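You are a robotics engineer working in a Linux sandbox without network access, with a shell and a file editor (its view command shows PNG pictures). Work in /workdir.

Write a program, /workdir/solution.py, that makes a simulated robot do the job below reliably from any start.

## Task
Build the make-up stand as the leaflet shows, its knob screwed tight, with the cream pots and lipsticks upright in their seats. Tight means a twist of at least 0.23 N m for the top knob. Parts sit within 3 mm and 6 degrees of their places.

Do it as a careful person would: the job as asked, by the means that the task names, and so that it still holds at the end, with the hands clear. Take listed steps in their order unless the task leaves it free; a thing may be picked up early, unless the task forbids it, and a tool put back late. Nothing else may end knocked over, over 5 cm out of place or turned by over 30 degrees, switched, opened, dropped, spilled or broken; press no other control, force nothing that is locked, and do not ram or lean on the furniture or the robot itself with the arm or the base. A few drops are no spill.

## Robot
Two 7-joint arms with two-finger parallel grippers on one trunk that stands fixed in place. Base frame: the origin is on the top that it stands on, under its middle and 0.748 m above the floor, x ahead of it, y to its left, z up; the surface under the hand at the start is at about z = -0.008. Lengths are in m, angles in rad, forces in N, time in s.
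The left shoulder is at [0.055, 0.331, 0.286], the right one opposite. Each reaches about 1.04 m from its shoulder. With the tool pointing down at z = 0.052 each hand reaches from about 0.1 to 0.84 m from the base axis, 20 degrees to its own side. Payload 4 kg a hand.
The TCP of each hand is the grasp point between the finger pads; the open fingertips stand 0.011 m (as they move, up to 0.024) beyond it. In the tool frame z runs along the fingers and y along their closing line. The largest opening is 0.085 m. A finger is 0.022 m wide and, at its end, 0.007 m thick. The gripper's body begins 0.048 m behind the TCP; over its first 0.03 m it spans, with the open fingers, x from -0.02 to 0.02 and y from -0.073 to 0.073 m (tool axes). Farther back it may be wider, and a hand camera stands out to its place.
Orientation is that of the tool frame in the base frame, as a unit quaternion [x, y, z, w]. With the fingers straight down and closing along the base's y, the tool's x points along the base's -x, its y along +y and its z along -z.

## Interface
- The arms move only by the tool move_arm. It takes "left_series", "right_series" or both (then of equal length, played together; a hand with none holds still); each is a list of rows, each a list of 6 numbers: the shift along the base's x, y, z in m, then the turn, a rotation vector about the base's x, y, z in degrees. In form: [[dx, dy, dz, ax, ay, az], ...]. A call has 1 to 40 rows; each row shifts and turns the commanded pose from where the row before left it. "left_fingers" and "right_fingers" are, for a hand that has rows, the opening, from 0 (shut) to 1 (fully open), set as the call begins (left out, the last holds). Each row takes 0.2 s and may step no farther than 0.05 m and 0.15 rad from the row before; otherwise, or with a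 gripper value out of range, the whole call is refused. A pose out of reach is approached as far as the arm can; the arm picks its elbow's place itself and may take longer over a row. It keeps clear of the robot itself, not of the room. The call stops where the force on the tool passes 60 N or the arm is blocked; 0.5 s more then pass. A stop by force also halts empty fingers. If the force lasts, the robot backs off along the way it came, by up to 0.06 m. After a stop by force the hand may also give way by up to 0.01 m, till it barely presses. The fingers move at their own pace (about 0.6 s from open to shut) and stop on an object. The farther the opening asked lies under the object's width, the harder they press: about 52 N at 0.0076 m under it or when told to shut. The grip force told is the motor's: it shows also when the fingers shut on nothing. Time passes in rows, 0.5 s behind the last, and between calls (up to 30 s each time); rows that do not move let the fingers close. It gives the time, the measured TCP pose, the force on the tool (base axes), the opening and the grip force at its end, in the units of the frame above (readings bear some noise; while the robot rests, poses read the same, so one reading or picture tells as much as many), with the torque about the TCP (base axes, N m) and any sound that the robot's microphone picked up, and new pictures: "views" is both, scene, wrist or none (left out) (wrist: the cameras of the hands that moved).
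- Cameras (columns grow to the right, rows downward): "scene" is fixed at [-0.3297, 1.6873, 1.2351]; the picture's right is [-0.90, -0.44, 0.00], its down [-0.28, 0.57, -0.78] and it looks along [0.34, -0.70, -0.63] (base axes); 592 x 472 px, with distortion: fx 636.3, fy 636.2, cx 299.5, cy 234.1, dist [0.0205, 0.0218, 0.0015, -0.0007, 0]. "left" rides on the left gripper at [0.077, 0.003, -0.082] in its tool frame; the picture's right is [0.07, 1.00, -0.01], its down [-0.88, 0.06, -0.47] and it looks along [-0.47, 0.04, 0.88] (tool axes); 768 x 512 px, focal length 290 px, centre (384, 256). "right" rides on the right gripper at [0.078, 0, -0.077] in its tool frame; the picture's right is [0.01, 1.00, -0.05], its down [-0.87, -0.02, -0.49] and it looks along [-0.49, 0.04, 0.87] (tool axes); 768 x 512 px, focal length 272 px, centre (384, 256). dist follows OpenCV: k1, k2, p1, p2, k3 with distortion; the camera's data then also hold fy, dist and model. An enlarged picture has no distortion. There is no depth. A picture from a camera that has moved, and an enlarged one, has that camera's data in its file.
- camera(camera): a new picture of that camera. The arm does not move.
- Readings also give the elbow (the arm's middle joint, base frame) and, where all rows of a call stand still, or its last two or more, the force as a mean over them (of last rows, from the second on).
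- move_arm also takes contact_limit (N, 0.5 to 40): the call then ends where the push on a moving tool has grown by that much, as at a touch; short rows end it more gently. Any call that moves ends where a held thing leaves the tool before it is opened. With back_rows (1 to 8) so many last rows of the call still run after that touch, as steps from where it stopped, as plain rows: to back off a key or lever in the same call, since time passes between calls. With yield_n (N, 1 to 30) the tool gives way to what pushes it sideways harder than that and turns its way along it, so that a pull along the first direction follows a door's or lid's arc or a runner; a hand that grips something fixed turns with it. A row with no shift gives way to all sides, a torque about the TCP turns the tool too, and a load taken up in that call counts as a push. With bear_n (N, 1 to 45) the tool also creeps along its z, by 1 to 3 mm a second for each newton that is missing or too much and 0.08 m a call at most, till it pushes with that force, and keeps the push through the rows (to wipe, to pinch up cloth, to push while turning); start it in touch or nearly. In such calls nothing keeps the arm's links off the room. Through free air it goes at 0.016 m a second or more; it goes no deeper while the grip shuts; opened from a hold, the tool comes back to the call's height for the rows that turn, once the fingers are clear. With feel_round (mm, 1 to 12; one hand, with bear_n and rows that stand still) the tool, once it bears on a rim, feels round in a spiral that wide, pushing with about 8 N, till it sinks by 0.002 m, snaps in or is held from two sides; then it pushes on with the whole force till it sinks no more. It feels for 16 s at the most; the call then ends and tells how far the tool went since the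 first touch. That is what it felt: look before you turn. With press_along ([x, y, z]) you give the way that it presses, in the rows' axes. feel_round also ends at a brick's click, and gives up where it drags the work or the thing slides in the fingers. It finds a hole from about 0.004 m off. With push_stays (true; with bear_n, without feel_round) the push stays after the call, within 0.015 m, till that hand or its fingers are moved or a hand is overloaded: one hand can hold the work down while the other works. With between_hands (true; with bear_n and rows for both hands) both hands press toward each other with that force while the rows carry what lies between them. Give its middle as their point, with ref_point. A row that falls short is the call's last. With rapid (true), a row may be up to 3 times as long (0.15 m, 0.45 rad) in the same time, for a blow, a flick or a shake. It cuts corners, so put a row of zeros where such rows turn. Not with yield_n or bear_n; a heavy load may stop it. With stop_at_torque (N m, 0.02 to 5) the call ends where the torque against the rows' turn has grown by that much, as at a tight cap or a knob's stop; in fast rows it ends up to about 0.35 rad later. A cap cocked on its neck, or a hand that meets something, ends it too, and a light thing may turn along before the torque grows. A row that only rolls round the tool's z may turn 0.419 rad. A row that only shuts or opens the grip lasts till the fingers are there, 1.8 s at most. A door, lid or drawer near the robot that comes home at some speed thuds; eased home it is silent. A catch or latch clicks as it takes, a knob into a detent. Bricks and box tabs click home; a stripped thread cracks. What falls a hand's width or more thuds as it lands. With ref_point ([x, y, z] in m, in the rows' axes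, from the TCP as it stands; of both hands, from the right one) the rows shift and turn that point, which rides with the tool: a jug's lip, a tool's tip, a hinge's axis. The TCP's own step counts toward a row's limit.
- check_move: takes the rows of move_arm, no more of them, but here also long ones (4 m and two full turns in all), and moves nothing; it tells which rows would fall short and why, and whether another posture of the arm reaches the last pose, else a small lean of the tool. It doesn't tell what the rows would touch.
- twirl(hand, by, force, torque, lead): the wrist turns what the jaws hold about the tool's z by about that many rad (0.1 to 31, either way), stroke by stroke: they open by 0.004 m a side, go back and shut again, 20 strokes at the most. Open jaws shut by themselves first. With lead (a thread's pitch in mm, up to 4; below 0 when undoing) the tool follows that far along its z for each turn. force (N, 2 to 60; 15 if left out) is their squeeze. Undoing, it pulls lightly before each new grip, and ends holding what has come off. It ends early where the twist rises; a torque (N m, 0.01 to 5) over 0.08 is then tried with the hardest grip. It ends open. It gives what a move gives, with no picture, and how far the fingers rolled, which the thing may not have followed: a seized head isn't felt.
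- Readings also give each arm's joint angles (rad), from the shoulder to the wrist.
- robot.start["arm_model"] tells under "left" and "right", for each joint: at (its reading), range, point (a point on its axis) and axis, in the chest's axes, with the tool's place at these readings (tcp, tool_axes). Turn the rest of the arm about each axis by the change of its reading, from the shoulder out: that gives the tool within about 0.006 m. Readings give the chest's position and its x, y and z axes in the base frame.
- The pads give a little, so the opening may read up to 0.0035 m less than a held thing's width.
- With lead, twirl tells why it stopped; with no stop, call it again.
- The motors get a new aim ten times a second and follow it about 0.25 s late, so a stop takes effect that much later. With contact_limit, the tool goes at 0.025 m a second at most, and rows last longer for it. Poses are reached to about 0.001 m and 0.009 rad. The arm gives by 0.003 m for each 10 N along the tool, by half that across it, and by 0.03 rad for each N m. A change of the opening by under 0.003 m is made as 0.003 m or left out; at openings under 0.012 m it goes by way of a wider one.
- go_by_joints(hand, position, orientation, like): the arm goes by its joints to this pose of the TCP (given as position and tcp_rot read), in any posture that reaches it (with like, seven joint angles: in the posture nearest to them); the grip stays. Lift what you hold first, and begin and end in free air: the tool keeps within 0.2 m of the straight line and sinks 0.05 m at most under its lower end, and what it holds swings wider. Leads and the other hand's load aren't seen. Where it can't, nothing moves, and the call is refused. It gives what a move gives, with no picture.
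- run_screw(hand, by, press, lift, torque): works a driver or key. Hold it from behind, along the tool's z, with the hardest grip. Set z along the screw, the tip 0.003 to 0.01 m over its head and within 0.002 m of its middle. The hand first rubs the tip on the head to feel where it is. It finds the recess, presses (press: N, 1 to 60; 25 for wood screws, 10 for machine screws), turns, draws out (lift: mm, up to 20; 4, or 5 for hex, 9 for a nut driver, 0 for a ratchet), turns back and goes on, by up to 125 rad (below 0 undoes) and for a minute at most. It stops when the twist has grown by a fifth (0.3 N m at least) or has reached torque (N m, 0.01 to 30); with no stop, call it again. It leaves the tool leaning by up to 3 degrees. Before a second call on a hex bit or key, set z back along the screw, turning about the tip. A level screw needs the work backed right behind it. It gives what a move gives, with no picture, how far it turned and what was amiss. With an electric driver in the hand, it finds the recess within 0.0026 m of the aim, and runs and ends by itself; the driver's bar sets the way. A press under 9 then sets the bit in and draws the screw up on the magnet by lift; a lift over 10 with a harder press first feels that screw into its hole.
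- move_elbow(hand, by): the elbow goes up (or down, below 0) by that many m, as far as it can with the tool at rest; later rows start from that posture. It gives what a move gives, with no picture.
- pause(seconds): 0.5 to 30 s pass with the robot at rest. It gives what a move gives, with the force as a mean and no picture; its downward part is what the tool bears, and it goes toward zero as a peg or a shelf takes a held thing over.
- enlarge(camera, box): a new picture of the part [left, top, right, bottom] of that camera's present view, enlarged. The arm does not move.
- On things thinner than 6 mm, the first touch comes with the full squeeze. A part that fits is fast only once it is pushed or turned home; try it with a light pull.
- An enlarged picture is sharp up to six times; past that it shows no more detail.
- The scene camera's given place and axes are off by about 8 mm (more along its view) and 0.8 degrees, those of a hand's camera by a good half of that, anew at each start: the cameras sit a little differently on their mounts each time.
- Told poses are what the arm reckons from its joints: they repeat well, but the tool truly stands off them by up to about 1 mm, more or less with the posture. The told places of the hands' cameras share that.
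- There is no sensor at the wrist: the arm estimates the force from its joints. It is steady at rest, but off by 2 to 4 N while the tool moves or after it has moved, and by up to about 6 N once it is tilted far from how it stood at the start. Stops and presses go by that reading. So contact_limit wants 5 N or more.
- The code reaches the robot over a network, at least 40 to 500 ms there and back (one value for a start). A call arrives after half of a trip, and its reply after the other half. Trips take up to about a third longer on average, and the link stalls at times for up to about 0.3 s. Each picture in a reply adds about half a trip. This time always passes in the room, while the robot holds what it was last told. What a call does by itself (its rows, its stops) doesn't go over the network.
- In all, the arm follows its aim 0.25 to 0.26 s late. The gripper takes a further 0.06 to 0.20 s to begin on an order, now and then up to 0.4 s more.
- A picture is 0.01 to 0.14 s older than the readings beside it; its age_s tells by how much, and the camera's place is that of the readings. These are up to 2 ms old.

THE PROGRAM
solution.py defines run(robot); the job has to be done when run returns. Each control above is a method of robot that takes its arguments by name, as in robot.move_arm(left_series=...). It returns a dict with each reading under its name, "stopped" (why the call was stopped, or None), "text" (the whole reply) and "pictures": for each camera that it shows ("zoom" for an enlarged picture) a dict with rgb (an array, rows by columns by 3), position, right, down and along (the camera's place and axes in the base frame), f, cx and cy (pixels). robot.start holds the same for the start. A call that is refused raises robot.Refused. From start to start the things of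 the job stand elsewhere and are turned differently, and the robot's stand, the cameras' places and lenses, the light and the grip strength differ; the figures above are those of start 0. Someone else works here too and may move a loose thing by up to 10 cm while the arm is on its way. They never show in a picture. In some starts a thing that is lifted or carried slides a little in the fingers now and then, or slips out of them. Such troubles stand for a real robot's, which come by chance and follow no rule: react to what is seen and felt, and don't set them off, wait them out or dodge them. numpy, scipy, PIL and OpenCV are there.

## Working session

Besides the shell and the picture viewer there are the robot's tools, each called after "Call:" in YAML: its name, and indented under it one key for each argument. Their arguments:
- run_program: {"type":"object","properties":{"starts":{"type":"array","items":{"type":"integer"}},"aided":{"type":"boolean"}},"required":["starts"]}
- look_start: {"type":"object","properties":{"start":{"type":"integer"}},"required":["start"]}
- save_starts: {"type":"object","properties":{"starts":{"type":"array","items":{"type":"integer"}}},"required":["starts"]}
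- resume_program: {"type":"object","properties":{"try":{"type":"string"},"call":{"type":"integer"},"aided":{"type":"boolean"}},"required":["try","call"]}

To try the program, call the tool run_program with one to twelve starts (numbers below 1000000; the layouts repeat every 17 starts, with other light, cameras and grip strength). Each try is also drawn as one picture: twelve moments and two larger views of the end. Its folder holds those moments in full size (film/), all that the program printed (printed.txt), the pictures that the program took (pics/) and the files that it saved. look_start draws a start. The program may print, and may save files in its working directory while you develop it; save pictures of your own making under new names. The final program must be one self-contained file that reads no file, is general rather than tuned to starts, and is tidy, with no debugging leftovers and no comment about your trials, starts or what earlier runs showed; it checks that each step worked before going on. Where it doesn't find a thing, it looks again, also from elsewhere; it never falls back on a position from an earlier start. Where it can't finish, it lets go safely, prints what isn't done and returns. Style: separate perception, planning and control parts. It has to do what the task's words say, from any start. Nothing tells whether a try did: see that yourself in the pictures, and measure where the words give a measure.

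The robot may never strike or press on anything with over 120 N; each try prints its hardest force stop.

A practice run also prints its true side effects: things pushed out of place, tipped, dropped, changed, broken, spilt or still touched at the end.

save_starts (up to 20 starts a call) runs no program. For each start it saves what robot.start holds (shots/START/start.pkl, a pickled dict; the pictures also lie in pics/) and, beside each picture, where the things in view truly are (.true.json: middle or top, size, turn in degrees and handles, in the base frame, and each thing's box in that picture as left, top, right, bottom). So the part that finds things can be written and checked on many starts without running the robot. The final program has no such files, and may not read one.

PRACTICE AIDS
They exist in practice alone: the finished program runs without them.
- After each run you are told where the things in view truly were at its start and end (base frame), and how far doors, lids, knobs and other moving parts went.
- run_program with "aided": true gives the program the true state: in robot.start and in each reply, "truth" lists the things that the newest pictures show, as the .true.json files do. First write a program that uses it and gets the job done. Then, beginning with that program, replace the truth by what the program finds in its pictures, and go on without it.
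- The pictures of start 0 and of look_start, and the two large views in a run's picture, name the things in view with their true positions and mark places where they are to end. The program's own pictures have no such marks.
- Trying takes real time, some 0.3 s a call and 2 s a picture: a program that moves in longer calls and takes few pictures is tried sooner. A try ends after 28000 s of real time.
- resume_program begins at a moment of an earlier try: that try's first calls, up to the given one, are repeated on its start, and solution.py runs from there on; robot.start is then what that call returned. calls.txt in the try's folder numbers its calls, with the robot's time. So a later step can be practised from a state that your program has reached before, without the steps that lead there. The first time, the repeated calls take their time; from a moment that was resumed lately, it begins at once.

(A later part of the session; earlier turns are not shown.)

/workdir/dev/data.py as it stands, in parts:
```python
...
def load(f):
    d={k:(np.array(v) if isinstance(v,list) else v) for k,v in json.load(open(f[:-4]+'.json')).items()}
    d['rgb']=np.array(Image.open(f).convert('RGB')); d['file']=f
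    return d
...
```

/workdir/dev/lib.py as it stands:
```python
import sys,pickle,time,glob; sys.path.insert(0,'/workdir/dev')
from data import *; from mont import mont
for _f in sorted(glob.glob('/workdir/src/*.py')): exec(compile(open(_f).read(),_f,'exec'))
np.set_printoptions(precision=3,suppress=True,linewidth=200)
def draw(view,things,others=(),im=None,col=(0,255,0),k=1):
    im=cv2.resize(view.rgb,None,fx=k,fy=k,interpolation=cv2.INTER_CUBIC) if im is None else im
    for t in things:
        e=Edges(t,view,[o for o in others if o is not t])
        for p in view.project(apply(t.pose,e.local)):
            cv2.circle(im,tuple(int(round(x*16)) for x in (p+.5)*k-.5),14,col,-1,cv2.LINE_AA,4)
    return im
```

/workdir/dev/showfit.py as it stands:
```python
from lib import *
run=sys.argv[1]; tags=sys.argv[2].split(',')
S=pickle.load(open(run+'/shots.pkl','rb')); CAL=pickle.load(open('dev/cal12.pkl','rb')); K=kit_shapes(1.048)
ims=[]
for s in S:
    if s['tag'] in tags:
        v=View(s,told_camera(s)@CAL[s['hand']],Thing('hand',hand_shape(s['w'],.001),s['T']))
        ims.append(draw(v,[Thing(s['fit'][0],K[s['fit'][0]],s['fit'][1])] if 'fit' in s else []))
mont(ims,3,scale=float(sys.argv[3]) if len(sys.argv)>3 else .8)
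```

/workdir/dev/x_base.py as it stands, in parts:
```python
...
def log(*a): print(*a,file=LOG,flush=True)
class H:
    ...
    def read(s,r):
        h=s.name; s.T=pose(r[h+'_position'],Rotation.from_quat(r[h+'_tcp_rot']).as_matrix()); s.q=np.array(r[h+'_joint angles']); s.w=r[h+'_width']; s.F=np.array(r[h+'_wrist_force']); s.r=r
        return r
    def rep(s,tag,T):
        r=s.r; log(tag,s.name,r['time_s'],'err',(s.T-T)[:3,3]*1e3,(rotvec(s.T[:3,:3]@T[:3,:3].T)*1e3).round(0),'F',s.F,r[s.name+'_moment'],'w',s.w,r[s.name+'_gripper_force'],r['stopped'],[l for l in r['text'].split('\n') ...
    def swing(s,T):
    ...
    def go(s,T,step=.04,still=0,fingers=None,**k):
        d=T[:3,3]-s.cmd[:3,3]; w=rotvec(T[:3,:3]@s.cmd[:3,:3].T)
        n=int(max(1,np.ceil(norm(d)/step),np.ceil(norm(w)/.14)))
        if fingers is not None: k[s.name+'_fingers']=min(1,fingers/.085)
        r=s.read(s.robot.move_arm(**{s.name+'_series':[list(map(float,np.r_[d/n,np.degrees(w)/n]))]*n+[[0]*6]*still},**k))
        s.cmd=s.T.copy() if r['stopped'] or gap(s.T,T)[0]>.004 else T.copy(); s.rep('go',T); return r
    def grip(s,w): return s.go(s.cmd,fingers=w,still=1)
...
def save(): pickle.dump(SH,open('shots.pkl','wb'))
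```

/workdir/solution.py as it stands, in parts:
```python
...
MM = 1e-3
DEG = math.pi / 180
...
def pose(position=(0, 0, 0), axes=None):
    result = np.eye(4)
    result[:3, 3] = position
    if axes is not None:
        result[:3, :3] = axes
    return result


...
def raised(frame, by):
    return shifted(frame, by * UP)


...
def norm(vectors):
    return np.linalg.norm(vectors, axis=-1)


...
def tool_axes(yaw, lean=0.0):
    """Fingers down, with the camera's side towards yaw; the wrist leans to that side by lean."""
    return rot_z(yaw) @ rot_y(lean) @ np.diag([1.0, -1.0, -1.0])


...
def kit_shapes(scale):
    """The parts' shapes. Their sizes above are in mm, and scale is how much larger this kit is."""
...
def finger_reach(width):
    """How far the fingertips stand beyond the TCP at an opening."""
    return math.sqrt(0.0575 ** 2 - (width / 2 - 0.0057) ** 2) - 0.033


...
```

```bash
cd /workdir && cut -c1-200 runs/009_start12/log.txt | grep -av "^left_\|^right_\|^chest\|^time_s" | sed 's/  */ /g' | grep -a "=====\|FIT\|bottom\|stopped\|twirl\|NO\|REF\|w 0.0[0-9]* [1-9][0-9]\.\|roll" | cut -c1-150
```

```text
['stopped', 'text', 'time_s', 'left_position', 'left_tcp_rot', 'left_wrist_force', 'left_moment', 'left_width', 'left_gripper_force', 'left_joint angl
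===== long
FIT long0 q 1.00 n 261 d [-0.086 0.33 0.109] rot deg [ 0.28 0.087 -0.018] sd [0.139 0.054 0.254 1.286 2.827 0.634]
go left 62.1 err [-0.614 0.27 0.513] [2. 2. 2.] F [ 1. -1.3 -0.8] [0.26, 0.26, 0.16] w 0.004 77.9 None []
FIT long1 q 0.89 n 116 d [1.932 1.313 2.287] rot deg [ 0.571 -1.151 -0.086] sd [ 0.663 0.204 0.749 5.843 19.641 3.091]
go left 64.4 err [-0.314 0.27 -0.1 ] [2. 2. 4.] F [-1. -1.7 -3. ] [0.11, -0.03, 0.25] w 0.004 77.8 None []
FIT long2 q 0.98 n 116 d [-2.107 -0.642 -2.16 ] rot deg [-0.337 0.158 -0.114] sd [ 0.319 0.111 0.477 5.535 17.724 2.254]
swing left 71.9 err [-0.097 0.027 -0.2 ] [-1. -2. -3.] F [-2.3 -0.3 -1.8] [0.01, -0.24, 0.16] w 0.004 78.1 None []
go left 73.7 err [ 0.103 0.627 -0.523] [-1. -2. -3.] F [ 1.3 -1. -1.8] [0.1, 0.3, 0.09] w 0.004 77.6 None []
FIT long3 q 1.00 n 111 d [-0.136 0.379 -0.028] rot deg [ 0.91 0.393 -0.095] sd [ 0.072 0.245 0.462 18.079 2.573 2.316]
go left 76.2 err [ 0.203 -0.573 6.177] [-1. -2. -3.] F [-0.1 -0.3 -1.8] [0.18, 0.02, 0.14] w 0.004 77.1 stopped in row 2 (left hand): the force on the
bottom at 23.321593722196166 goal 21.144
FIT long4 q 0.92 n 261 d [-0.452 2.059 4.63 ] rot deg [ 0.729 0.359 -0.193] sd [ 0.058 0.342 0.505 19.387 3.071 0.722]
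===== pot
FIT pot0 q 0.99 n 213 d [ 0.317 -0.453 -0.599] rot deg [-0.115 0.08 0.448] sd [ 0.04 0.054 0.141 2.053 2.058 22.53 ]
go left 90.2 err [0.283 0.253 0.48 ] [ 2. 1. -4.] F [-0.2 -1.5 3.1] [0.31, -0.14, 0.08] w 0.0387 13.5 None ['heard: crack']
FIT pot1 q 0.45 n 133 d [-1.167 -1.673 -1.985] rot deg [-0.885 0.788 0.014] sd [ 0.129 0.185 0.237 6.787 7.485 28.359]
go left 92.5 err [ 0.183 -0.347 0.4 ] [ 2. 1. -4.] F [ 0.2 -2. -0.5] [0.31, 0.23, 0.21] w 0.0387 13.5 None []
FIT pot2 q 0.48 n 135 d [-0.299 -0.055 -0.216] rot deg [ 0.195 0.179 -0.17 ] sd [ 0.117 0.189 0.249 6.946 6.767 28.326]
swing left 95.1 err [-0.754 -0.445 0. ] [-1. -3. 1.] F [-0.7 -1.7 -2.1] [0.25, -0.03, 0.12] w 0.0387 13.1 None []
go left 96.9 err [-0.254 0.055 -0.163] [2. 1. 3.] F [-0.7 -0.9 0. ] [0.16, -0.01, 0.23] w 0.0387 13.0 None []
FIT pot3 q 0.51 n 136 d [-1.24 -0.651 -1.67 ] rot deg [ 0.86 1.031 -0.163] sd [ 0.12 0.138 0.224 5.483 6.223 28.307]
go left 99.1 err [-0.054 0.055 13.737] [-4. -0. 1.] F [-0.9 0.4 -3.6] [-0.02, -0.01, 0.28] w 0.0387 13.4 stopped in row 2 (left hand): the force on th
bottom at 30.881719090425495 goal 21.144
FIT pot4 q 0.64 n 213 d [-0.936 -1.144 -5.889] rot deg [-0.19 0.114 -0.206] sd [ 0.067 0.106 0.419 4.213 4.208 25.795]
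===== sleeve
FIT sleeve0 q 0.99 n 207 d [ 0.094 -0.493 -0.276] rot deg [-0.169 0.103 0.194] sd [0.072 0.06 0.204 1.097 1.182 3.858]
go left 111.3 err [-0.094 0.193 0.283] [-1. 2. 4.] F [-0.7 -1.2 -1.2] [0.16, 0.0, 0.14] w 0.0229 64.6 None []
FIT sleeve1 q 0.93 n 152 d [ 0.085 -0.658 -0.774] rot deg [-0.189 -0.127 0.626] sd [0.113 0.092 0.216 1.828 1.857 6.022]
go left 113.6 err [-0.794 0.393 0.9 ] [-1. 2. 4.] F [-0.2 -1.7 -1.1] [0.31, 0.11, 0.11] w 0.0229 64.7 None []
FIT sleeve2 q 0.95 n 152 d [-0.146 0.412 0.023] rot deg [ 0.161 0.033 -0.432] sd [0.111 0.092 0.216 1.783 1.826 5.993]
swing left 115.8 err [-0.8 0. 0. ] [0. 0. 0.] F [-2.5 -3.1 -1.3] [0.47, -0.23, 0.22] w 0.0229 64.9 None []
go left 116.8 err [ 0. -0.1 -0.133] [-0. 2. 2.] F [-1.1 -1.4 -1.9] [0.22, -0.04, 0.22] w 0.0229 64.8 None []
FIT sleeve3 q 0.91 n 151 d [-0.159 -0.632 -1.135] rot deg [-0.262 -0.079 0.574] sd [0.136 0.072 0.229 1.655 2.094 7.212]
go left 123.6 err [-0.3 -0.1 4.967] [-0. 2. 2.] F [-1.4 -1.6 1.4] [0.22, -0.03, 0.25] w 0.0229 64.5 stopped in row 7 (left hand): the force on the too
bottom at 50.40733587450504 goal 49.44
FIT sleeve4 q 0.91 n 180 d [-0.495 -0.663 -1.13 ] rot deg [-0.132 0.318 0.371] sd [0.131 0.056 0.445 1.17 1.604 5.141]
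===== small
FIT small0 q 0.90 n 1237 d [ 0.231 0.024 -0.063] rot deg [-0.002 -0.078 -0.349] sd [0.015 0.015 0.032 0.591 0.618 0.345]
go right 142.8 err [-0.431 -0.124 0.391] [ 1. 2. -0.] F [-1.1 -0.1 1.1] [0.15, -0.1, -0.03] w 0.0273 79.9 None []
FIT small1 q 0.84 n 881 d [-0.195 -0.044 0.148] rot deg [0.073 0.108 0.137] sd [0.017 0.018 0.024 0.559 0.634 0.418]
go right 145.6 err [-0.131 0.276 -0.1 ] [ 2. 1. -0.] F [-1. 1.4 -2.3] [-0.05, -0.05, -0.11] w 0.0273 79.9 None []
FIT small2 q 0.83 n 883 d [-0.29 -0.176 -0.18 ] rot deg [-0.139 0.027 -0.031] sd [0.017 0.017 0.025 0.568 0.664 0.427]
swing right 149.1 err [-0.7 0.1 0. ] [ 2. 2. -4.] F [-1.1 -0.7 -1.2] [0.31, -0.08, 0.01] w 0.0273 80.7 None []
go right 150.3 err [ 0.3 -0.2 -0.212] [ 2. 2. -4.] F [-0.8 0.4 -1.2] [0.06, -0.05, 0.08] w 0.0273 79.5 None []
FIT small3 q 0.82 n 881 d [ 0.073 -0.362 -0.202] rot deg [-0.067 -0.005 -0.271] sd [0.017 0.018 0.025 0.543 0.685 0.438]
go right 154.0 err [ 0.4 -0.1 5.188] [-0. 2. -4.] F [-1.5 2.1 -0.2] [-0.16, -0.17, 0.1] w 0.0273 80.4 stopped in row 4 (right hand): the force on the 
bottom at 129.22848383851698 goal 128.04000000000002
FIT small4 q 0.89 n 1264 d [0.278 0.2 0.923] rot deg [ 0.045 -0.003 -0.457] sd [0.016 0.014 0.035 0.628 0.668 0.344]
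===== short
FIT short0 q 0.99 n 179 d [ 0.539 0.213 -0.001] rot deg [-0.174 -0.065 -0.101] sd [0.181 0.079 0.284 1.733 2.739 1.115]
go right 166.8 err [-0.039 0.087 -0.013] [-2. 1. -4.] F [-1.3 0.6 1.2] [0.0, -0.09, 0.06] w 0.004 77.6 None []
FIT short1 q 0.99 n 69 d [-0.059 -0.089 1.155] rot deg [-0.123 0.633 0.202] sd [ 0.669 0.241 1.618 9.935 19.303 4.463]
go right 169.2 err [-0.339 0.387 0.6 ] [-0. 2. -4.] F [-1.4 0.5 -0.6] [0.06, -0.07, -0.08] w 0.004 77.7 None []
FIT short2 q 0.99 n 70 d [ 0.297 -0.087 0.349] rot deg [-0.045 -0.145 -0.266] sd [ 0.63 0.235 1.535 9.748 19.46 4.243]
swing right 172.8 err [-0.024 0.479 -0.5 ] [-2. -2. 2.] F [-0.6 -0.2 0.2] [0.21, -0.11, -0.04] w 0.004 77.3 None []
go right 174.0 err [-0.124 -0.021 -0.198] [ 0. -2. 2.] F [-0.1 -0.4 0.9] [0.23, -0.02, 0.01] w 0.004 78.0 None []
FIT short3 q 1.00 n 67 d [-0.181 -0.404 0.619] rot deg [-0.088 0.168 0.036] sd [ 0.688 0.111 1.605 4.331 21.046 4.312]
go right 176.4 err [-0.024 0.479 5.502] [-2. -0. 2.] F [-0.4 0.9 2.1] [-0.03, 0.02, 0.05] w 0.004 77.9 stopped in row 2 (right hand): the force on the
bottom at 132.68588835555738 goal 131.18400000000003
FIT short4 q 0.94 n 179 d [-1.411 -0.138 0.172] rot deg [-0.485 0.289 0.075] sd [ 0.376 0.035 0.771 3.189 18.521 1.227]
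===== knob
FIT knob0 q 0.94 n 97 d [-0.158 0.475 0.039] rot deg [-0.035 0.011 -0.013] sd [ 0.114 0.054 0.229 2.79 2.641 28.372]
go right 187.8 err [-0.342 -0.075 -0.384] [-6. 0. 2.] F [-0.5 0.4 1.8] [0.1, 0.0, 0.09] w 0.0329 72.5 None []
FIT knob1 q 0.90 n 85 d [-0.092 -0.28 0.108] rot deg [ 0.069 -0.028 0.095] sd [ 0.168 0.058 0.214 5.102 5.852 29.425]
go right 190.4 err [-0.242 -0.375 0.1 ] [-4. 0. 2.] F [-0.7 1.1 -0.5] [-0.05, 0.0, -0.08] w 0.0329 72.9 None []
FIT knob2 q 0.89 n 78 d [ 0.057 0.164 -0.09 ] rot deg [-0.126 0.24 0.036] sd [ 0.183 0.063 0.226 5.582 6.586 29.577]
swing right 192.8 err [-0.1 -0.4 0.1] [ 0. -2. 2.] F [-1.4 0.7 -1. ] [0.14, -0.11, -0.05] w 0.0329 72.4 None []
go right 193.9 err [-0.2 -0.3 -0.725] [-2. -2. 2.] F [-0.7 -0.4 1. ] [0.1, -0.01, 0.18] w 0.0329 72.3 None []
FIT knob3 q 0.93 n 78 d [0.459 0.485 0.937] rot deg [0.475 0.087 0.047] sd [ 0.168 0.062 0.22 5.5 5.632 29.348]
go right 196.2 err [-0.2 -0.3 12.275] [-4. 0. 2.] F [-1. 0.5 2.4] [-0.05, 0.04, 0.06] w 0.0329 72.5 stopped in row 2 (right hand): the force on the to
bottom at 167.75496428305647 goal 159.48000000000002
twirl right 257.9 err [ 0.3 -0.6 -2.3] [ 10. 10. -1751.] F [-0.7 1.4 1.5] [-0.09, -0.03, -0.02] w 0.0496 0.1 None ['fingers rolled: 14.312', 'strokes:
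fingers rolled: 14.312
FIT knob4 q 0.84 n 106 d [ 0.118 -0.489 5.896] rot deg [0.418 0.274 0.166] sd [ 0.063 0.161 0.201 6.652 4.628 28.727]
twirl right 318.9 err [-1. 0.9 -1.1] [-4. -8. -8.] F [-0.1 -0.3 0.8] [0.19, -0.05, 0.0] w 0.0493 0.0 None ['fingers rolled: 12.566', 'strokes: 5']
fingers rolled: 12.566
FIT knob4 q 0.86 n 105 d [ 0.094 -0.596 3.143] rot deg [0.328 0.246 0.022] sd [ 0.069 0.157 0.204 6.238 4.837 28.98 ]
===== lip
FIT lip0 q 0.99 n 160 d [ 0.259 0.411 -0.142] rot deg [-0.113 -0.005 0.003] sd [ 0.027 0.112 0.233 1.741 1.029 28.7 ]
FIT lip1 q 0.99 n 160 d [ 0.488 -0.148 0.064] rot deg [-0.014 -0.002 -0.102] sd [ 0.032 0.191 0.415 2.68 1.137 28.737]
FIT lip2 q 0.01 n 160 d [-0.15 0.122 -0.073] rot deg [-0.108 -0.266 -0.001] sd [ 0.452 1.198 1.754 27.813 24.063 29.997]
FIT lip3 q 0.32 n 88 d [-0.634 0.162 0.131] rot deg [ 1.784 -1.21 -0.011] sd [ 0.45 0.378 0.959 13.845 20.365 29.837]
bottom at 127.1941153819447 goal 131.18400000000003
FIT lip4 q 0.32 n 160 d [0.465 1.187 0.134] rot deg [ 1.467 -1.459 0.057] sd [ 0.264 0.236 0.85 3.776 4.78 29.727]
```

View /workdir/runs/009_start12/film.png

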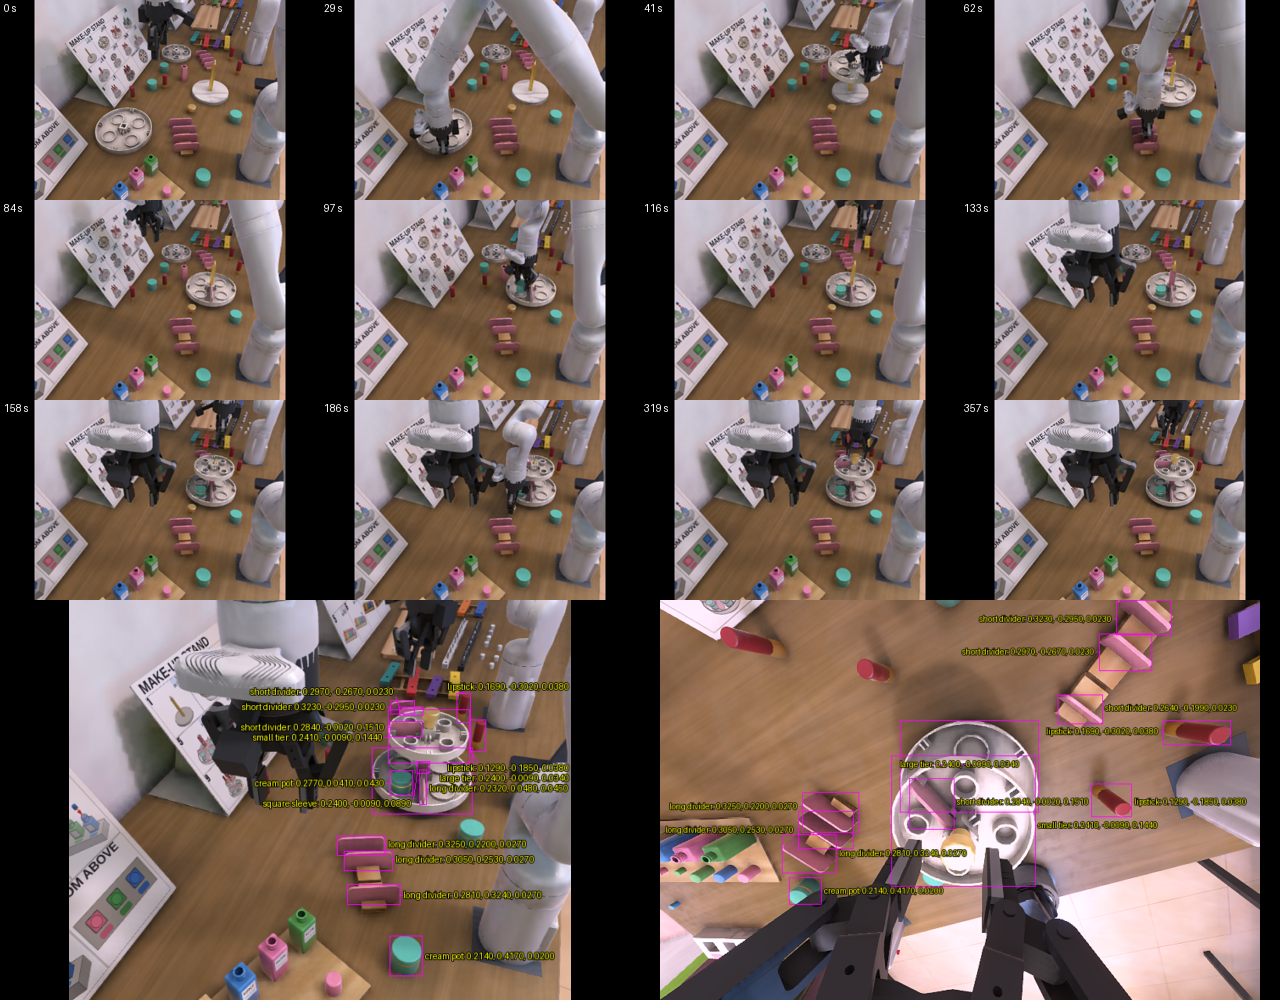

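```bash
cd /workdir && sed 's/  */ /g' runs/009_start12/log.txt | sed -n '/===== lip/,$p' | head -12 | cut -c1-330;  sed 's/  */ /g' runs/009_start12/log.txt | grep -a "^twirl" | cut -c100-600; python dev/showfit.py runs/009_start12 long1,long3,long4,pot0,pot1,pot3,pot4,sleeve3,small3,short3,knob3,knob4 .62
```

```text
===== lip
go right 321.1 err [ 0.3 -0.9 0.6] [ 1. -2. -0.] F [ 0. -0.5 0.3] [0.24, 0.06, -0.18] w 0.0363 0.0 None []
swing right 331.3 err [-0.1 0.2 -0. ] [-0. -3. 0.] F [-0.6 1. 0.8] [-0.08, 0.05, -0.07] w 0.0363 0.1 None []
go right 335.7 err [0.6 0.8 1.536] [-6. 0. 0.] F [-1.3 0.6 2.6] [-0.03, -0.13, -0.01] w 0.0363 0.1 None []
FIT lip0 q 0.99 n 160 d [ 0.259 0.411 -0.142] rot deg [-0.113 -0.005 0.003] sd [ 0.027 0.112 0.233 1.741 1.029 28.7 ]
go right 336.8 err [ 0.341 0.489 41.536] [-4. 1. 0.] F [-1.3 0.7 2.6] [-0.04, -0.14, -0.01] w 0.0363 0.0 None ['right hand out of reach, approached as far as the arm can: row 1 (row 1: joint 4 at its end (1 is at the shoulder); short by 0.021 m and 0.0 rad)']
go right 337.7 err [ 0.941 1.789 69.336] [-4. 1. 0.] F [-1.5 0.2 2.2] [0.09, -0.15, 0.03] w 0.0363 0.0 None ['right hand out of reach, approached as far as the arm can: row 1 (row 1: joint 4 at its end (1 is at the shoulder); short by 0.034 m and 0.0 rad)']
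go right 339.0 err [0. 0. 0.] [0. 0. 0.] F [-1.5 0.2 2.2] [0.08, -0.16, 0.03] w 0.0124 0.1 None []
FIT lip1 q 0.99 n 160 d [ 0.488 -0.148 0.064] rot deg [-0.014 -0.002 -0.102] sd [ 0.032 0.191 0.415 2.68 1.137 28.737]
go right 341.4 err [-0.559 -0.511 0.5 ] [-3. 0. 0.] F [-0.2 1.5 -0.6] [-0.05, 0.04, -0.05] w 0.0124 0.0 None []
FIT lip2 q 0.01 n 160 d [-0.15 0.122 -0.073] rot deg [-0.108 -0.266 -0.001] sd [ 0.452 1.198 1.754 27.813 24.063 29.997]
swing right 350.1 err [-0.497 0.06 -0.3 ] [-2. 1. 2.] F [-0.5 0.3 1.9] [0.07, -0.02, -0.04] w 0.0124 0.2 None []
.0496 0.1 None ['fingers rolled: 14.312', 'strokes: 6']
0 None ['fingers rolled: 12.566', 'strokes: 5']
```

View /tmp/m.png

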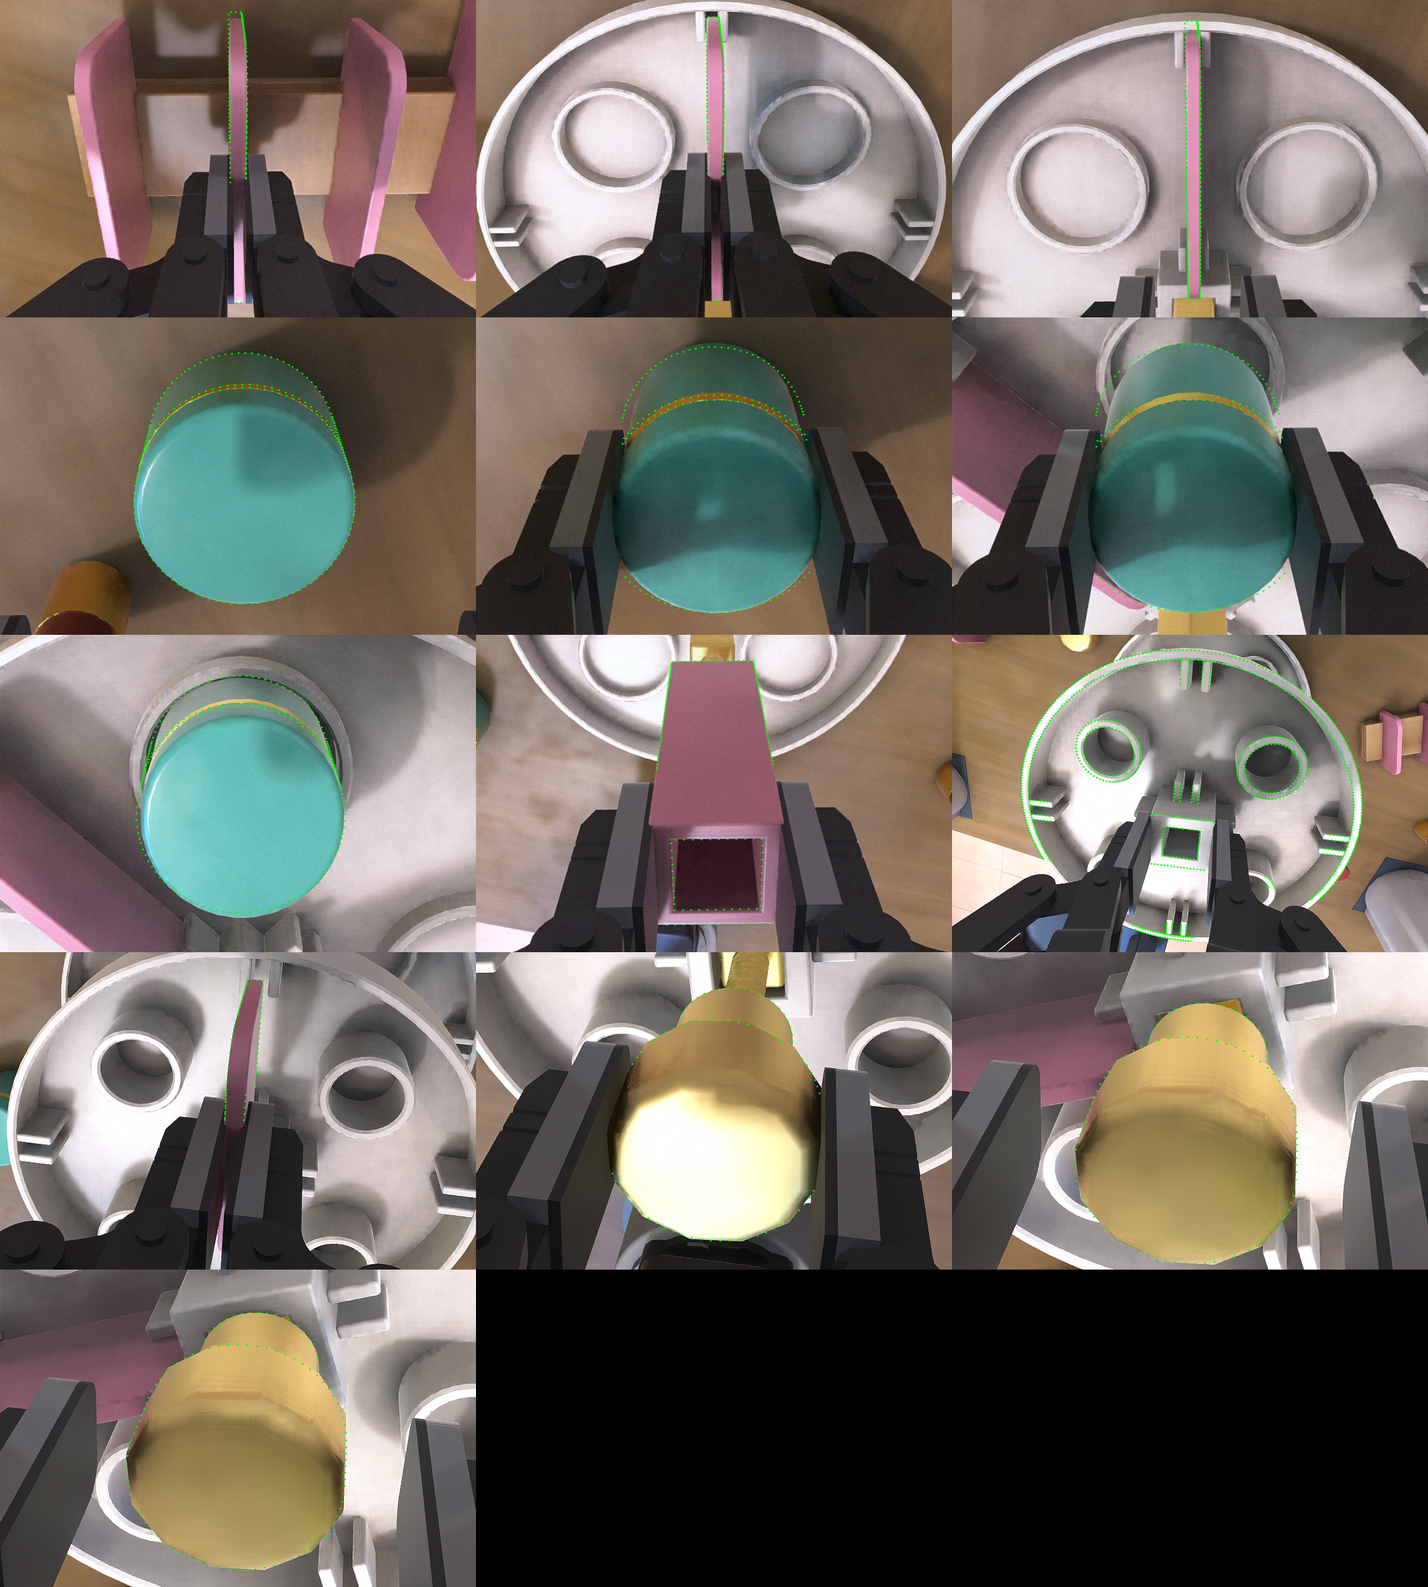

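```bash
cd /workdir && grep -n twirl runs/009_start12/calls.txt; cat > dev/x_manip3.py <<'E'
def run(robot):
    L,R=H(robot,'left'),H(robot,'right'); s=1.048; K=kit_shapes(s); u=s*MM
    def park(h,sg): h.go(raised(h.cmd,.38-h.cmd[2,3])); h.swing(pose((.36,sg*.5,.4),tool_axes(sg*90*DEG)))
    for i,tq in enumerate((.3,.3,.3,.45,.7,1.2)):
        r=R.read(robot.twirl(hand='right',by=31 if i<2 else 3,force=20,torque=tq,lead=1.25)); R.rep('twirl %.2f'%tq,R.cmd); R.cmd=R.T.copy()
        r=robot.camera(camera='right'); log([(t['name'],t['centre'],t['yaw']) for t in r['truth'] if t['name'] in('stand foot','small tier')])
    R.go(raised(R.cmd,.1))
    def test(h,tag,xy,top,width,depth,yaw,ds):
        G=pose((*xy,top-depth+finger_reach(width)),tool_axes(yaw*DEG))
        h.go(raised(h.cmd,max(.3-h.cmd[2,3],0)),fingers=width+.012); h.swing(raised(G,.25)); h.go(G)
        for d in ds:
            log('==',tag,d); h.grip(width-d*MM); h.go(raised(G,.01)); h.go(G); h.grip(width+.008)
        h.go(raised(G,.25))
    park(R,-1)
    test(L,'pot',(.214,.417),.04,.0444,.022,90,[]) if 0 else None
    save()
E
cat src/*.py dev/x_base.py dev/x_manip3.py > solution.py
```

```text
161:161 257.9 s twirl
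164:164 318.9 s twirl
```

Call:
resume_program:
  try: "009_start12"
  call: 164
  aided: true

```text
start 12: the program ran to its end; ended at 552 s after 15 calls; force stops 0; side effects: mu jar0 broken; picture: runs/010_start12/film.png
truly, at the start (base frame, m): stand foot middle [0.24, -0.009, 0.087], turned 99.0 degrees; large tier middle [0.525, 0.292, 0.016], turned -88.0 degrees; small tier middle [0.454, -0.286, 0.016], turned -120.0 degrees; square sleeve middle [0.371, -0.075, 0.039], turned 123.0 degrees; long divider middle [0.282, 0.324, 0.027], turned 18.0 degrees; long divider middle [0.294, 0.288, 0.027], turned 18.0 degrees; long divider middle [0.306, 0.252, 0.027], turned 18.0 degrees; long divider middle [0.325, 0.22, 0.027], turned 19.0 degrees; short divider middle [0.264, -0.199, 0.023], turned 26.0 degrees; short divider middle [0.28, -0.233, 0.023], turned 26.0 degrees; short divider middle [0.297, -0.267, 0.023], turned 26.0 degrees; short divider middle [0.323, -0.295, 0.023], turned 25.0 degrees; cream pot middle [0.497, 0.021, 0.02], turned 124.0 degrees; lipstick middle [0.129, -0.185, 0.038], turned 34.0 degrees; cream pot middle [0.214, 0.417, 0.02], turned -114.0 degrees; lipstick middle [0.169, -0.302, 0.038], turned -135.0 degrees
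truly, at the end (base frame, m): stand foot middle [0.24, -0.008, 0.087], turned -83.0 degrees; large tier middle [0.24, -0.008, 0.034], turned 97.0 degrees; small tier middle [0.24, -0.008, 0.144], turned 97.0 degrees; square sleeve middle [0.24, -0.008, 0.089], turned -83.0 degrees; long divider middle [0.281, 0.324, 0.027], turned 19.0 degrees; long divider middle [0.305, 0.253, 0.027], turned 19.0 degrees; long divider middle [0.325, 0.22, 0.027], turned 19.0 degrees; short divider middle [0.264, -0.199, 0.023], turned 26.0 degrees; short divider middle [0.195, -0.013, 0.151], turned -173.0 degrees; short divider middle [0.297, -0.267, 0.023], turned 26.0 degrees; short divider middle [0.323, -0.295, 0.023], turned 26.0 degrees; cream pot middle [0.204, -0.057, 0.043], turned -61.0 degrees; lipstick middle [0.129, -0.185, 0.038], turned 34.0 degrees; cream pot middle [0.214, 0.417, 0.02], turned -114.0 degrees; lipstick middle [0.169, -0.302, 0.038], turned -135.0 degrees; cream pot middle [0.478, -0.123, 0.02], turned 115.0 degrees
```

```bash
cd /workdir && sed 's/  */ /g' runs/010_start12/log.txt | cut -c1-520 | head -14; cat > dev/x_grip.py <<'E'
def run(robot):
    L,R=H(robot,'left'),H(robot,'right'); tr=robot.start['truth']
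    import json
    tr=json.load(open([f'/workdir/shots/{i}/pics/000_scene.true.json' for i in range(17) if json.load(open(f'/workdir/shots/{i}/pics/000_scene.true.json'))['things'][0]['centre']==tr[0]['centre']][0]))['things']
    s=np.mean([t['size'][0]/.2 for t in tr if t['name']=='large tier']+[t['size'][2]/.167 for t in tr if t['name']=='stand foot']); u=s*MM; log('s',s)
    def test(tag,name,width,depth,ds):
        best=None
        for t in tr:
            if t['name']==name:
                for h in (L,R):
                    d=norm(np.array(t['centre'][:2])-h.kin.shoulder[:2]); c=abs(d-.42)+max(0,t['centre'][0]-.4)
                    if best is None or c<best[0]: best=(c,t,h)
        _,t,h=best; o=L if h is R else R
        sg=1 if o is L else -1
        for x in (L,R): x.go(raised(x.cmd,.38-x.cmd[2,3]))
        o.swing(pose((.33,sg*.42,.4),tool_axes(sg*90*DEG)))
        xy=np.array(t['centre'][:2]); v=xy-h.kin.shoulder[:2]; yaw=math.atan2(v[1],v[0])-sg*math.pi/2
        G=pose((*xy,t['foot_top_z'][1]-depth+finger_reach(width)),tool_axes(yaw))
        h.grip(width+.014); h.swing(raised(G,.27)); h.go(G)
        for d in ds:
            r=h.grip(width-d*MM); w,f=h.w,r[h.name+'_gripper_force']; cr='heard' in r['text']
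            r=h.go(raised(G,.012),views='wrist' if d<1.7 else 'none'); up=[x['centre'][2]-t['centre'][2] for x in r.get('truth',[]) if x['name']==name and norm(np.array(x['centre'][:2])-xy)<.01]
            log('==',tag,d,'w-width %.1f'%((w-width)*1e3),'F',f,r[h.name+'_gripper_force'],'CRACK' if cr else '','up',np.array(up) if d<1.7 else '')
            h.go(G); h.grip(width+.008)
            if cr: break
        h.go(raised(G,.27))
    test('pot','cream pot',42.4*u,.02,[0,.4,.8,1.2,1.6,2,2.5,3,3.5,4,4.5,5,6,7,8])
    test('lip','lipstick',19.9*u,.025,[.4,1.2,2,3,4,5,6,8,12])
E
cat src/*.py dev/x_base.py dev/x_grip.py > solution.py
```

```text
twirl 0.30 right 385.5 err [ 1.8 -0.6 -0.5] [ -32. -33. 2978.] F [-0.4 0. 1.6] [0.09, 0.11, 0.01] w 0.048 0.0 the twist at the wrist rose to the torque asked for ['fingers rolled: 10.542', 'strokes: 6', 'stopped: the twist at the wrist rose to the torque asked for']
[('stand foot', [0.241, -0.009, 0.087], 90.0), ('small tier', [0.241, -0.009, 0.144], -90.0)]
twirl 0.30 right 445.2 err [-2.1 -0.5 2.2] [ 50. 38. -2960.] F [-0.8 1.8 1.8] [-0.08, -0.04, -0.04] w 0.0477 0.0 None ['fingers rolled: 12.409', 'strokes: 7']
[('stand foot', [0.239, -0.011, 0.087], 116.0), ('small tier', [0.239, -0.01, 0.144], -64.0)]
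twirl 0.30 right 465.8 err [0.2 0.5 0.5] [ -40. -22. 2087.] F [-1.1 0.6 1.1] [0.02, -0.25, 0.0] w 0.0477 0.0 the twist at the wrist rose to the torque asked for ['fingers rolled: 0.035', 'strokes: 2', 'stopped: the twist at the wrist rose to the torque asked for']
[('stand foot', [0.238, -0.009, 0.087], 115.0), ('small tier', [0.239, -0.009, 0.144], -66.0)]
twirl 0.45 right 483.8 err [0.3 0.8 0.9] [ 14. 9. -909.] F [-2.1 1.9 1. ] [-0.2, -0.15, -0.1] w 0.0477 0.0 None ['fingers rolled: 3.002', 'strokes: 3']
[('stand foot', [0.239, -0.008, 0.087], -56.0), ('small tier', [0.239, -0.009, 0.144], 124.0)]
twirl 0.70 right 501.3 err [ 0.3 -0.8 1. ] [ 13. 6. -902.] F [-0.9 1.1 3.2] [-0.05, -0.12, -0.04] w 0.0471 0.1 None ['fingers rolled: 3.002', 'strokes: 2']
[('stand foot', [0.24, -0.01, 0.087], 134.0), ('small tier', [0.24, -0.01, 0.144], -46.0)]
twirl 1.20 right 546.0 err [-0.2 1.8 2.3] [ -31. -4. 1704.] F [-0.3 0.4 1.4] [0.02, -0.05, -0.01] w 0.0468 0.0 None ['fingers rolled: 3.002', 'strokes: 6']
[('stand foot', [0.24, -0.008, 0.087], -83.0), ('small tier', [0.24, -0.008, 0.144], 97.0)]
go right 547.3 err [ 0.4 -0.1 -0.2] [ 0. -2. -2.] F [-0.5 1.3 0.3] [-0.11, 0.02, -0.09] w 0.0468 0.1 None []
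go right 548.3 err [ 0.2 -0.8 0.2] [ 0. -2. 0.] F [-0.4 -0.1 0.8] [0.09, -0.04, -0.01] w 0.0468 0.1 None []
```

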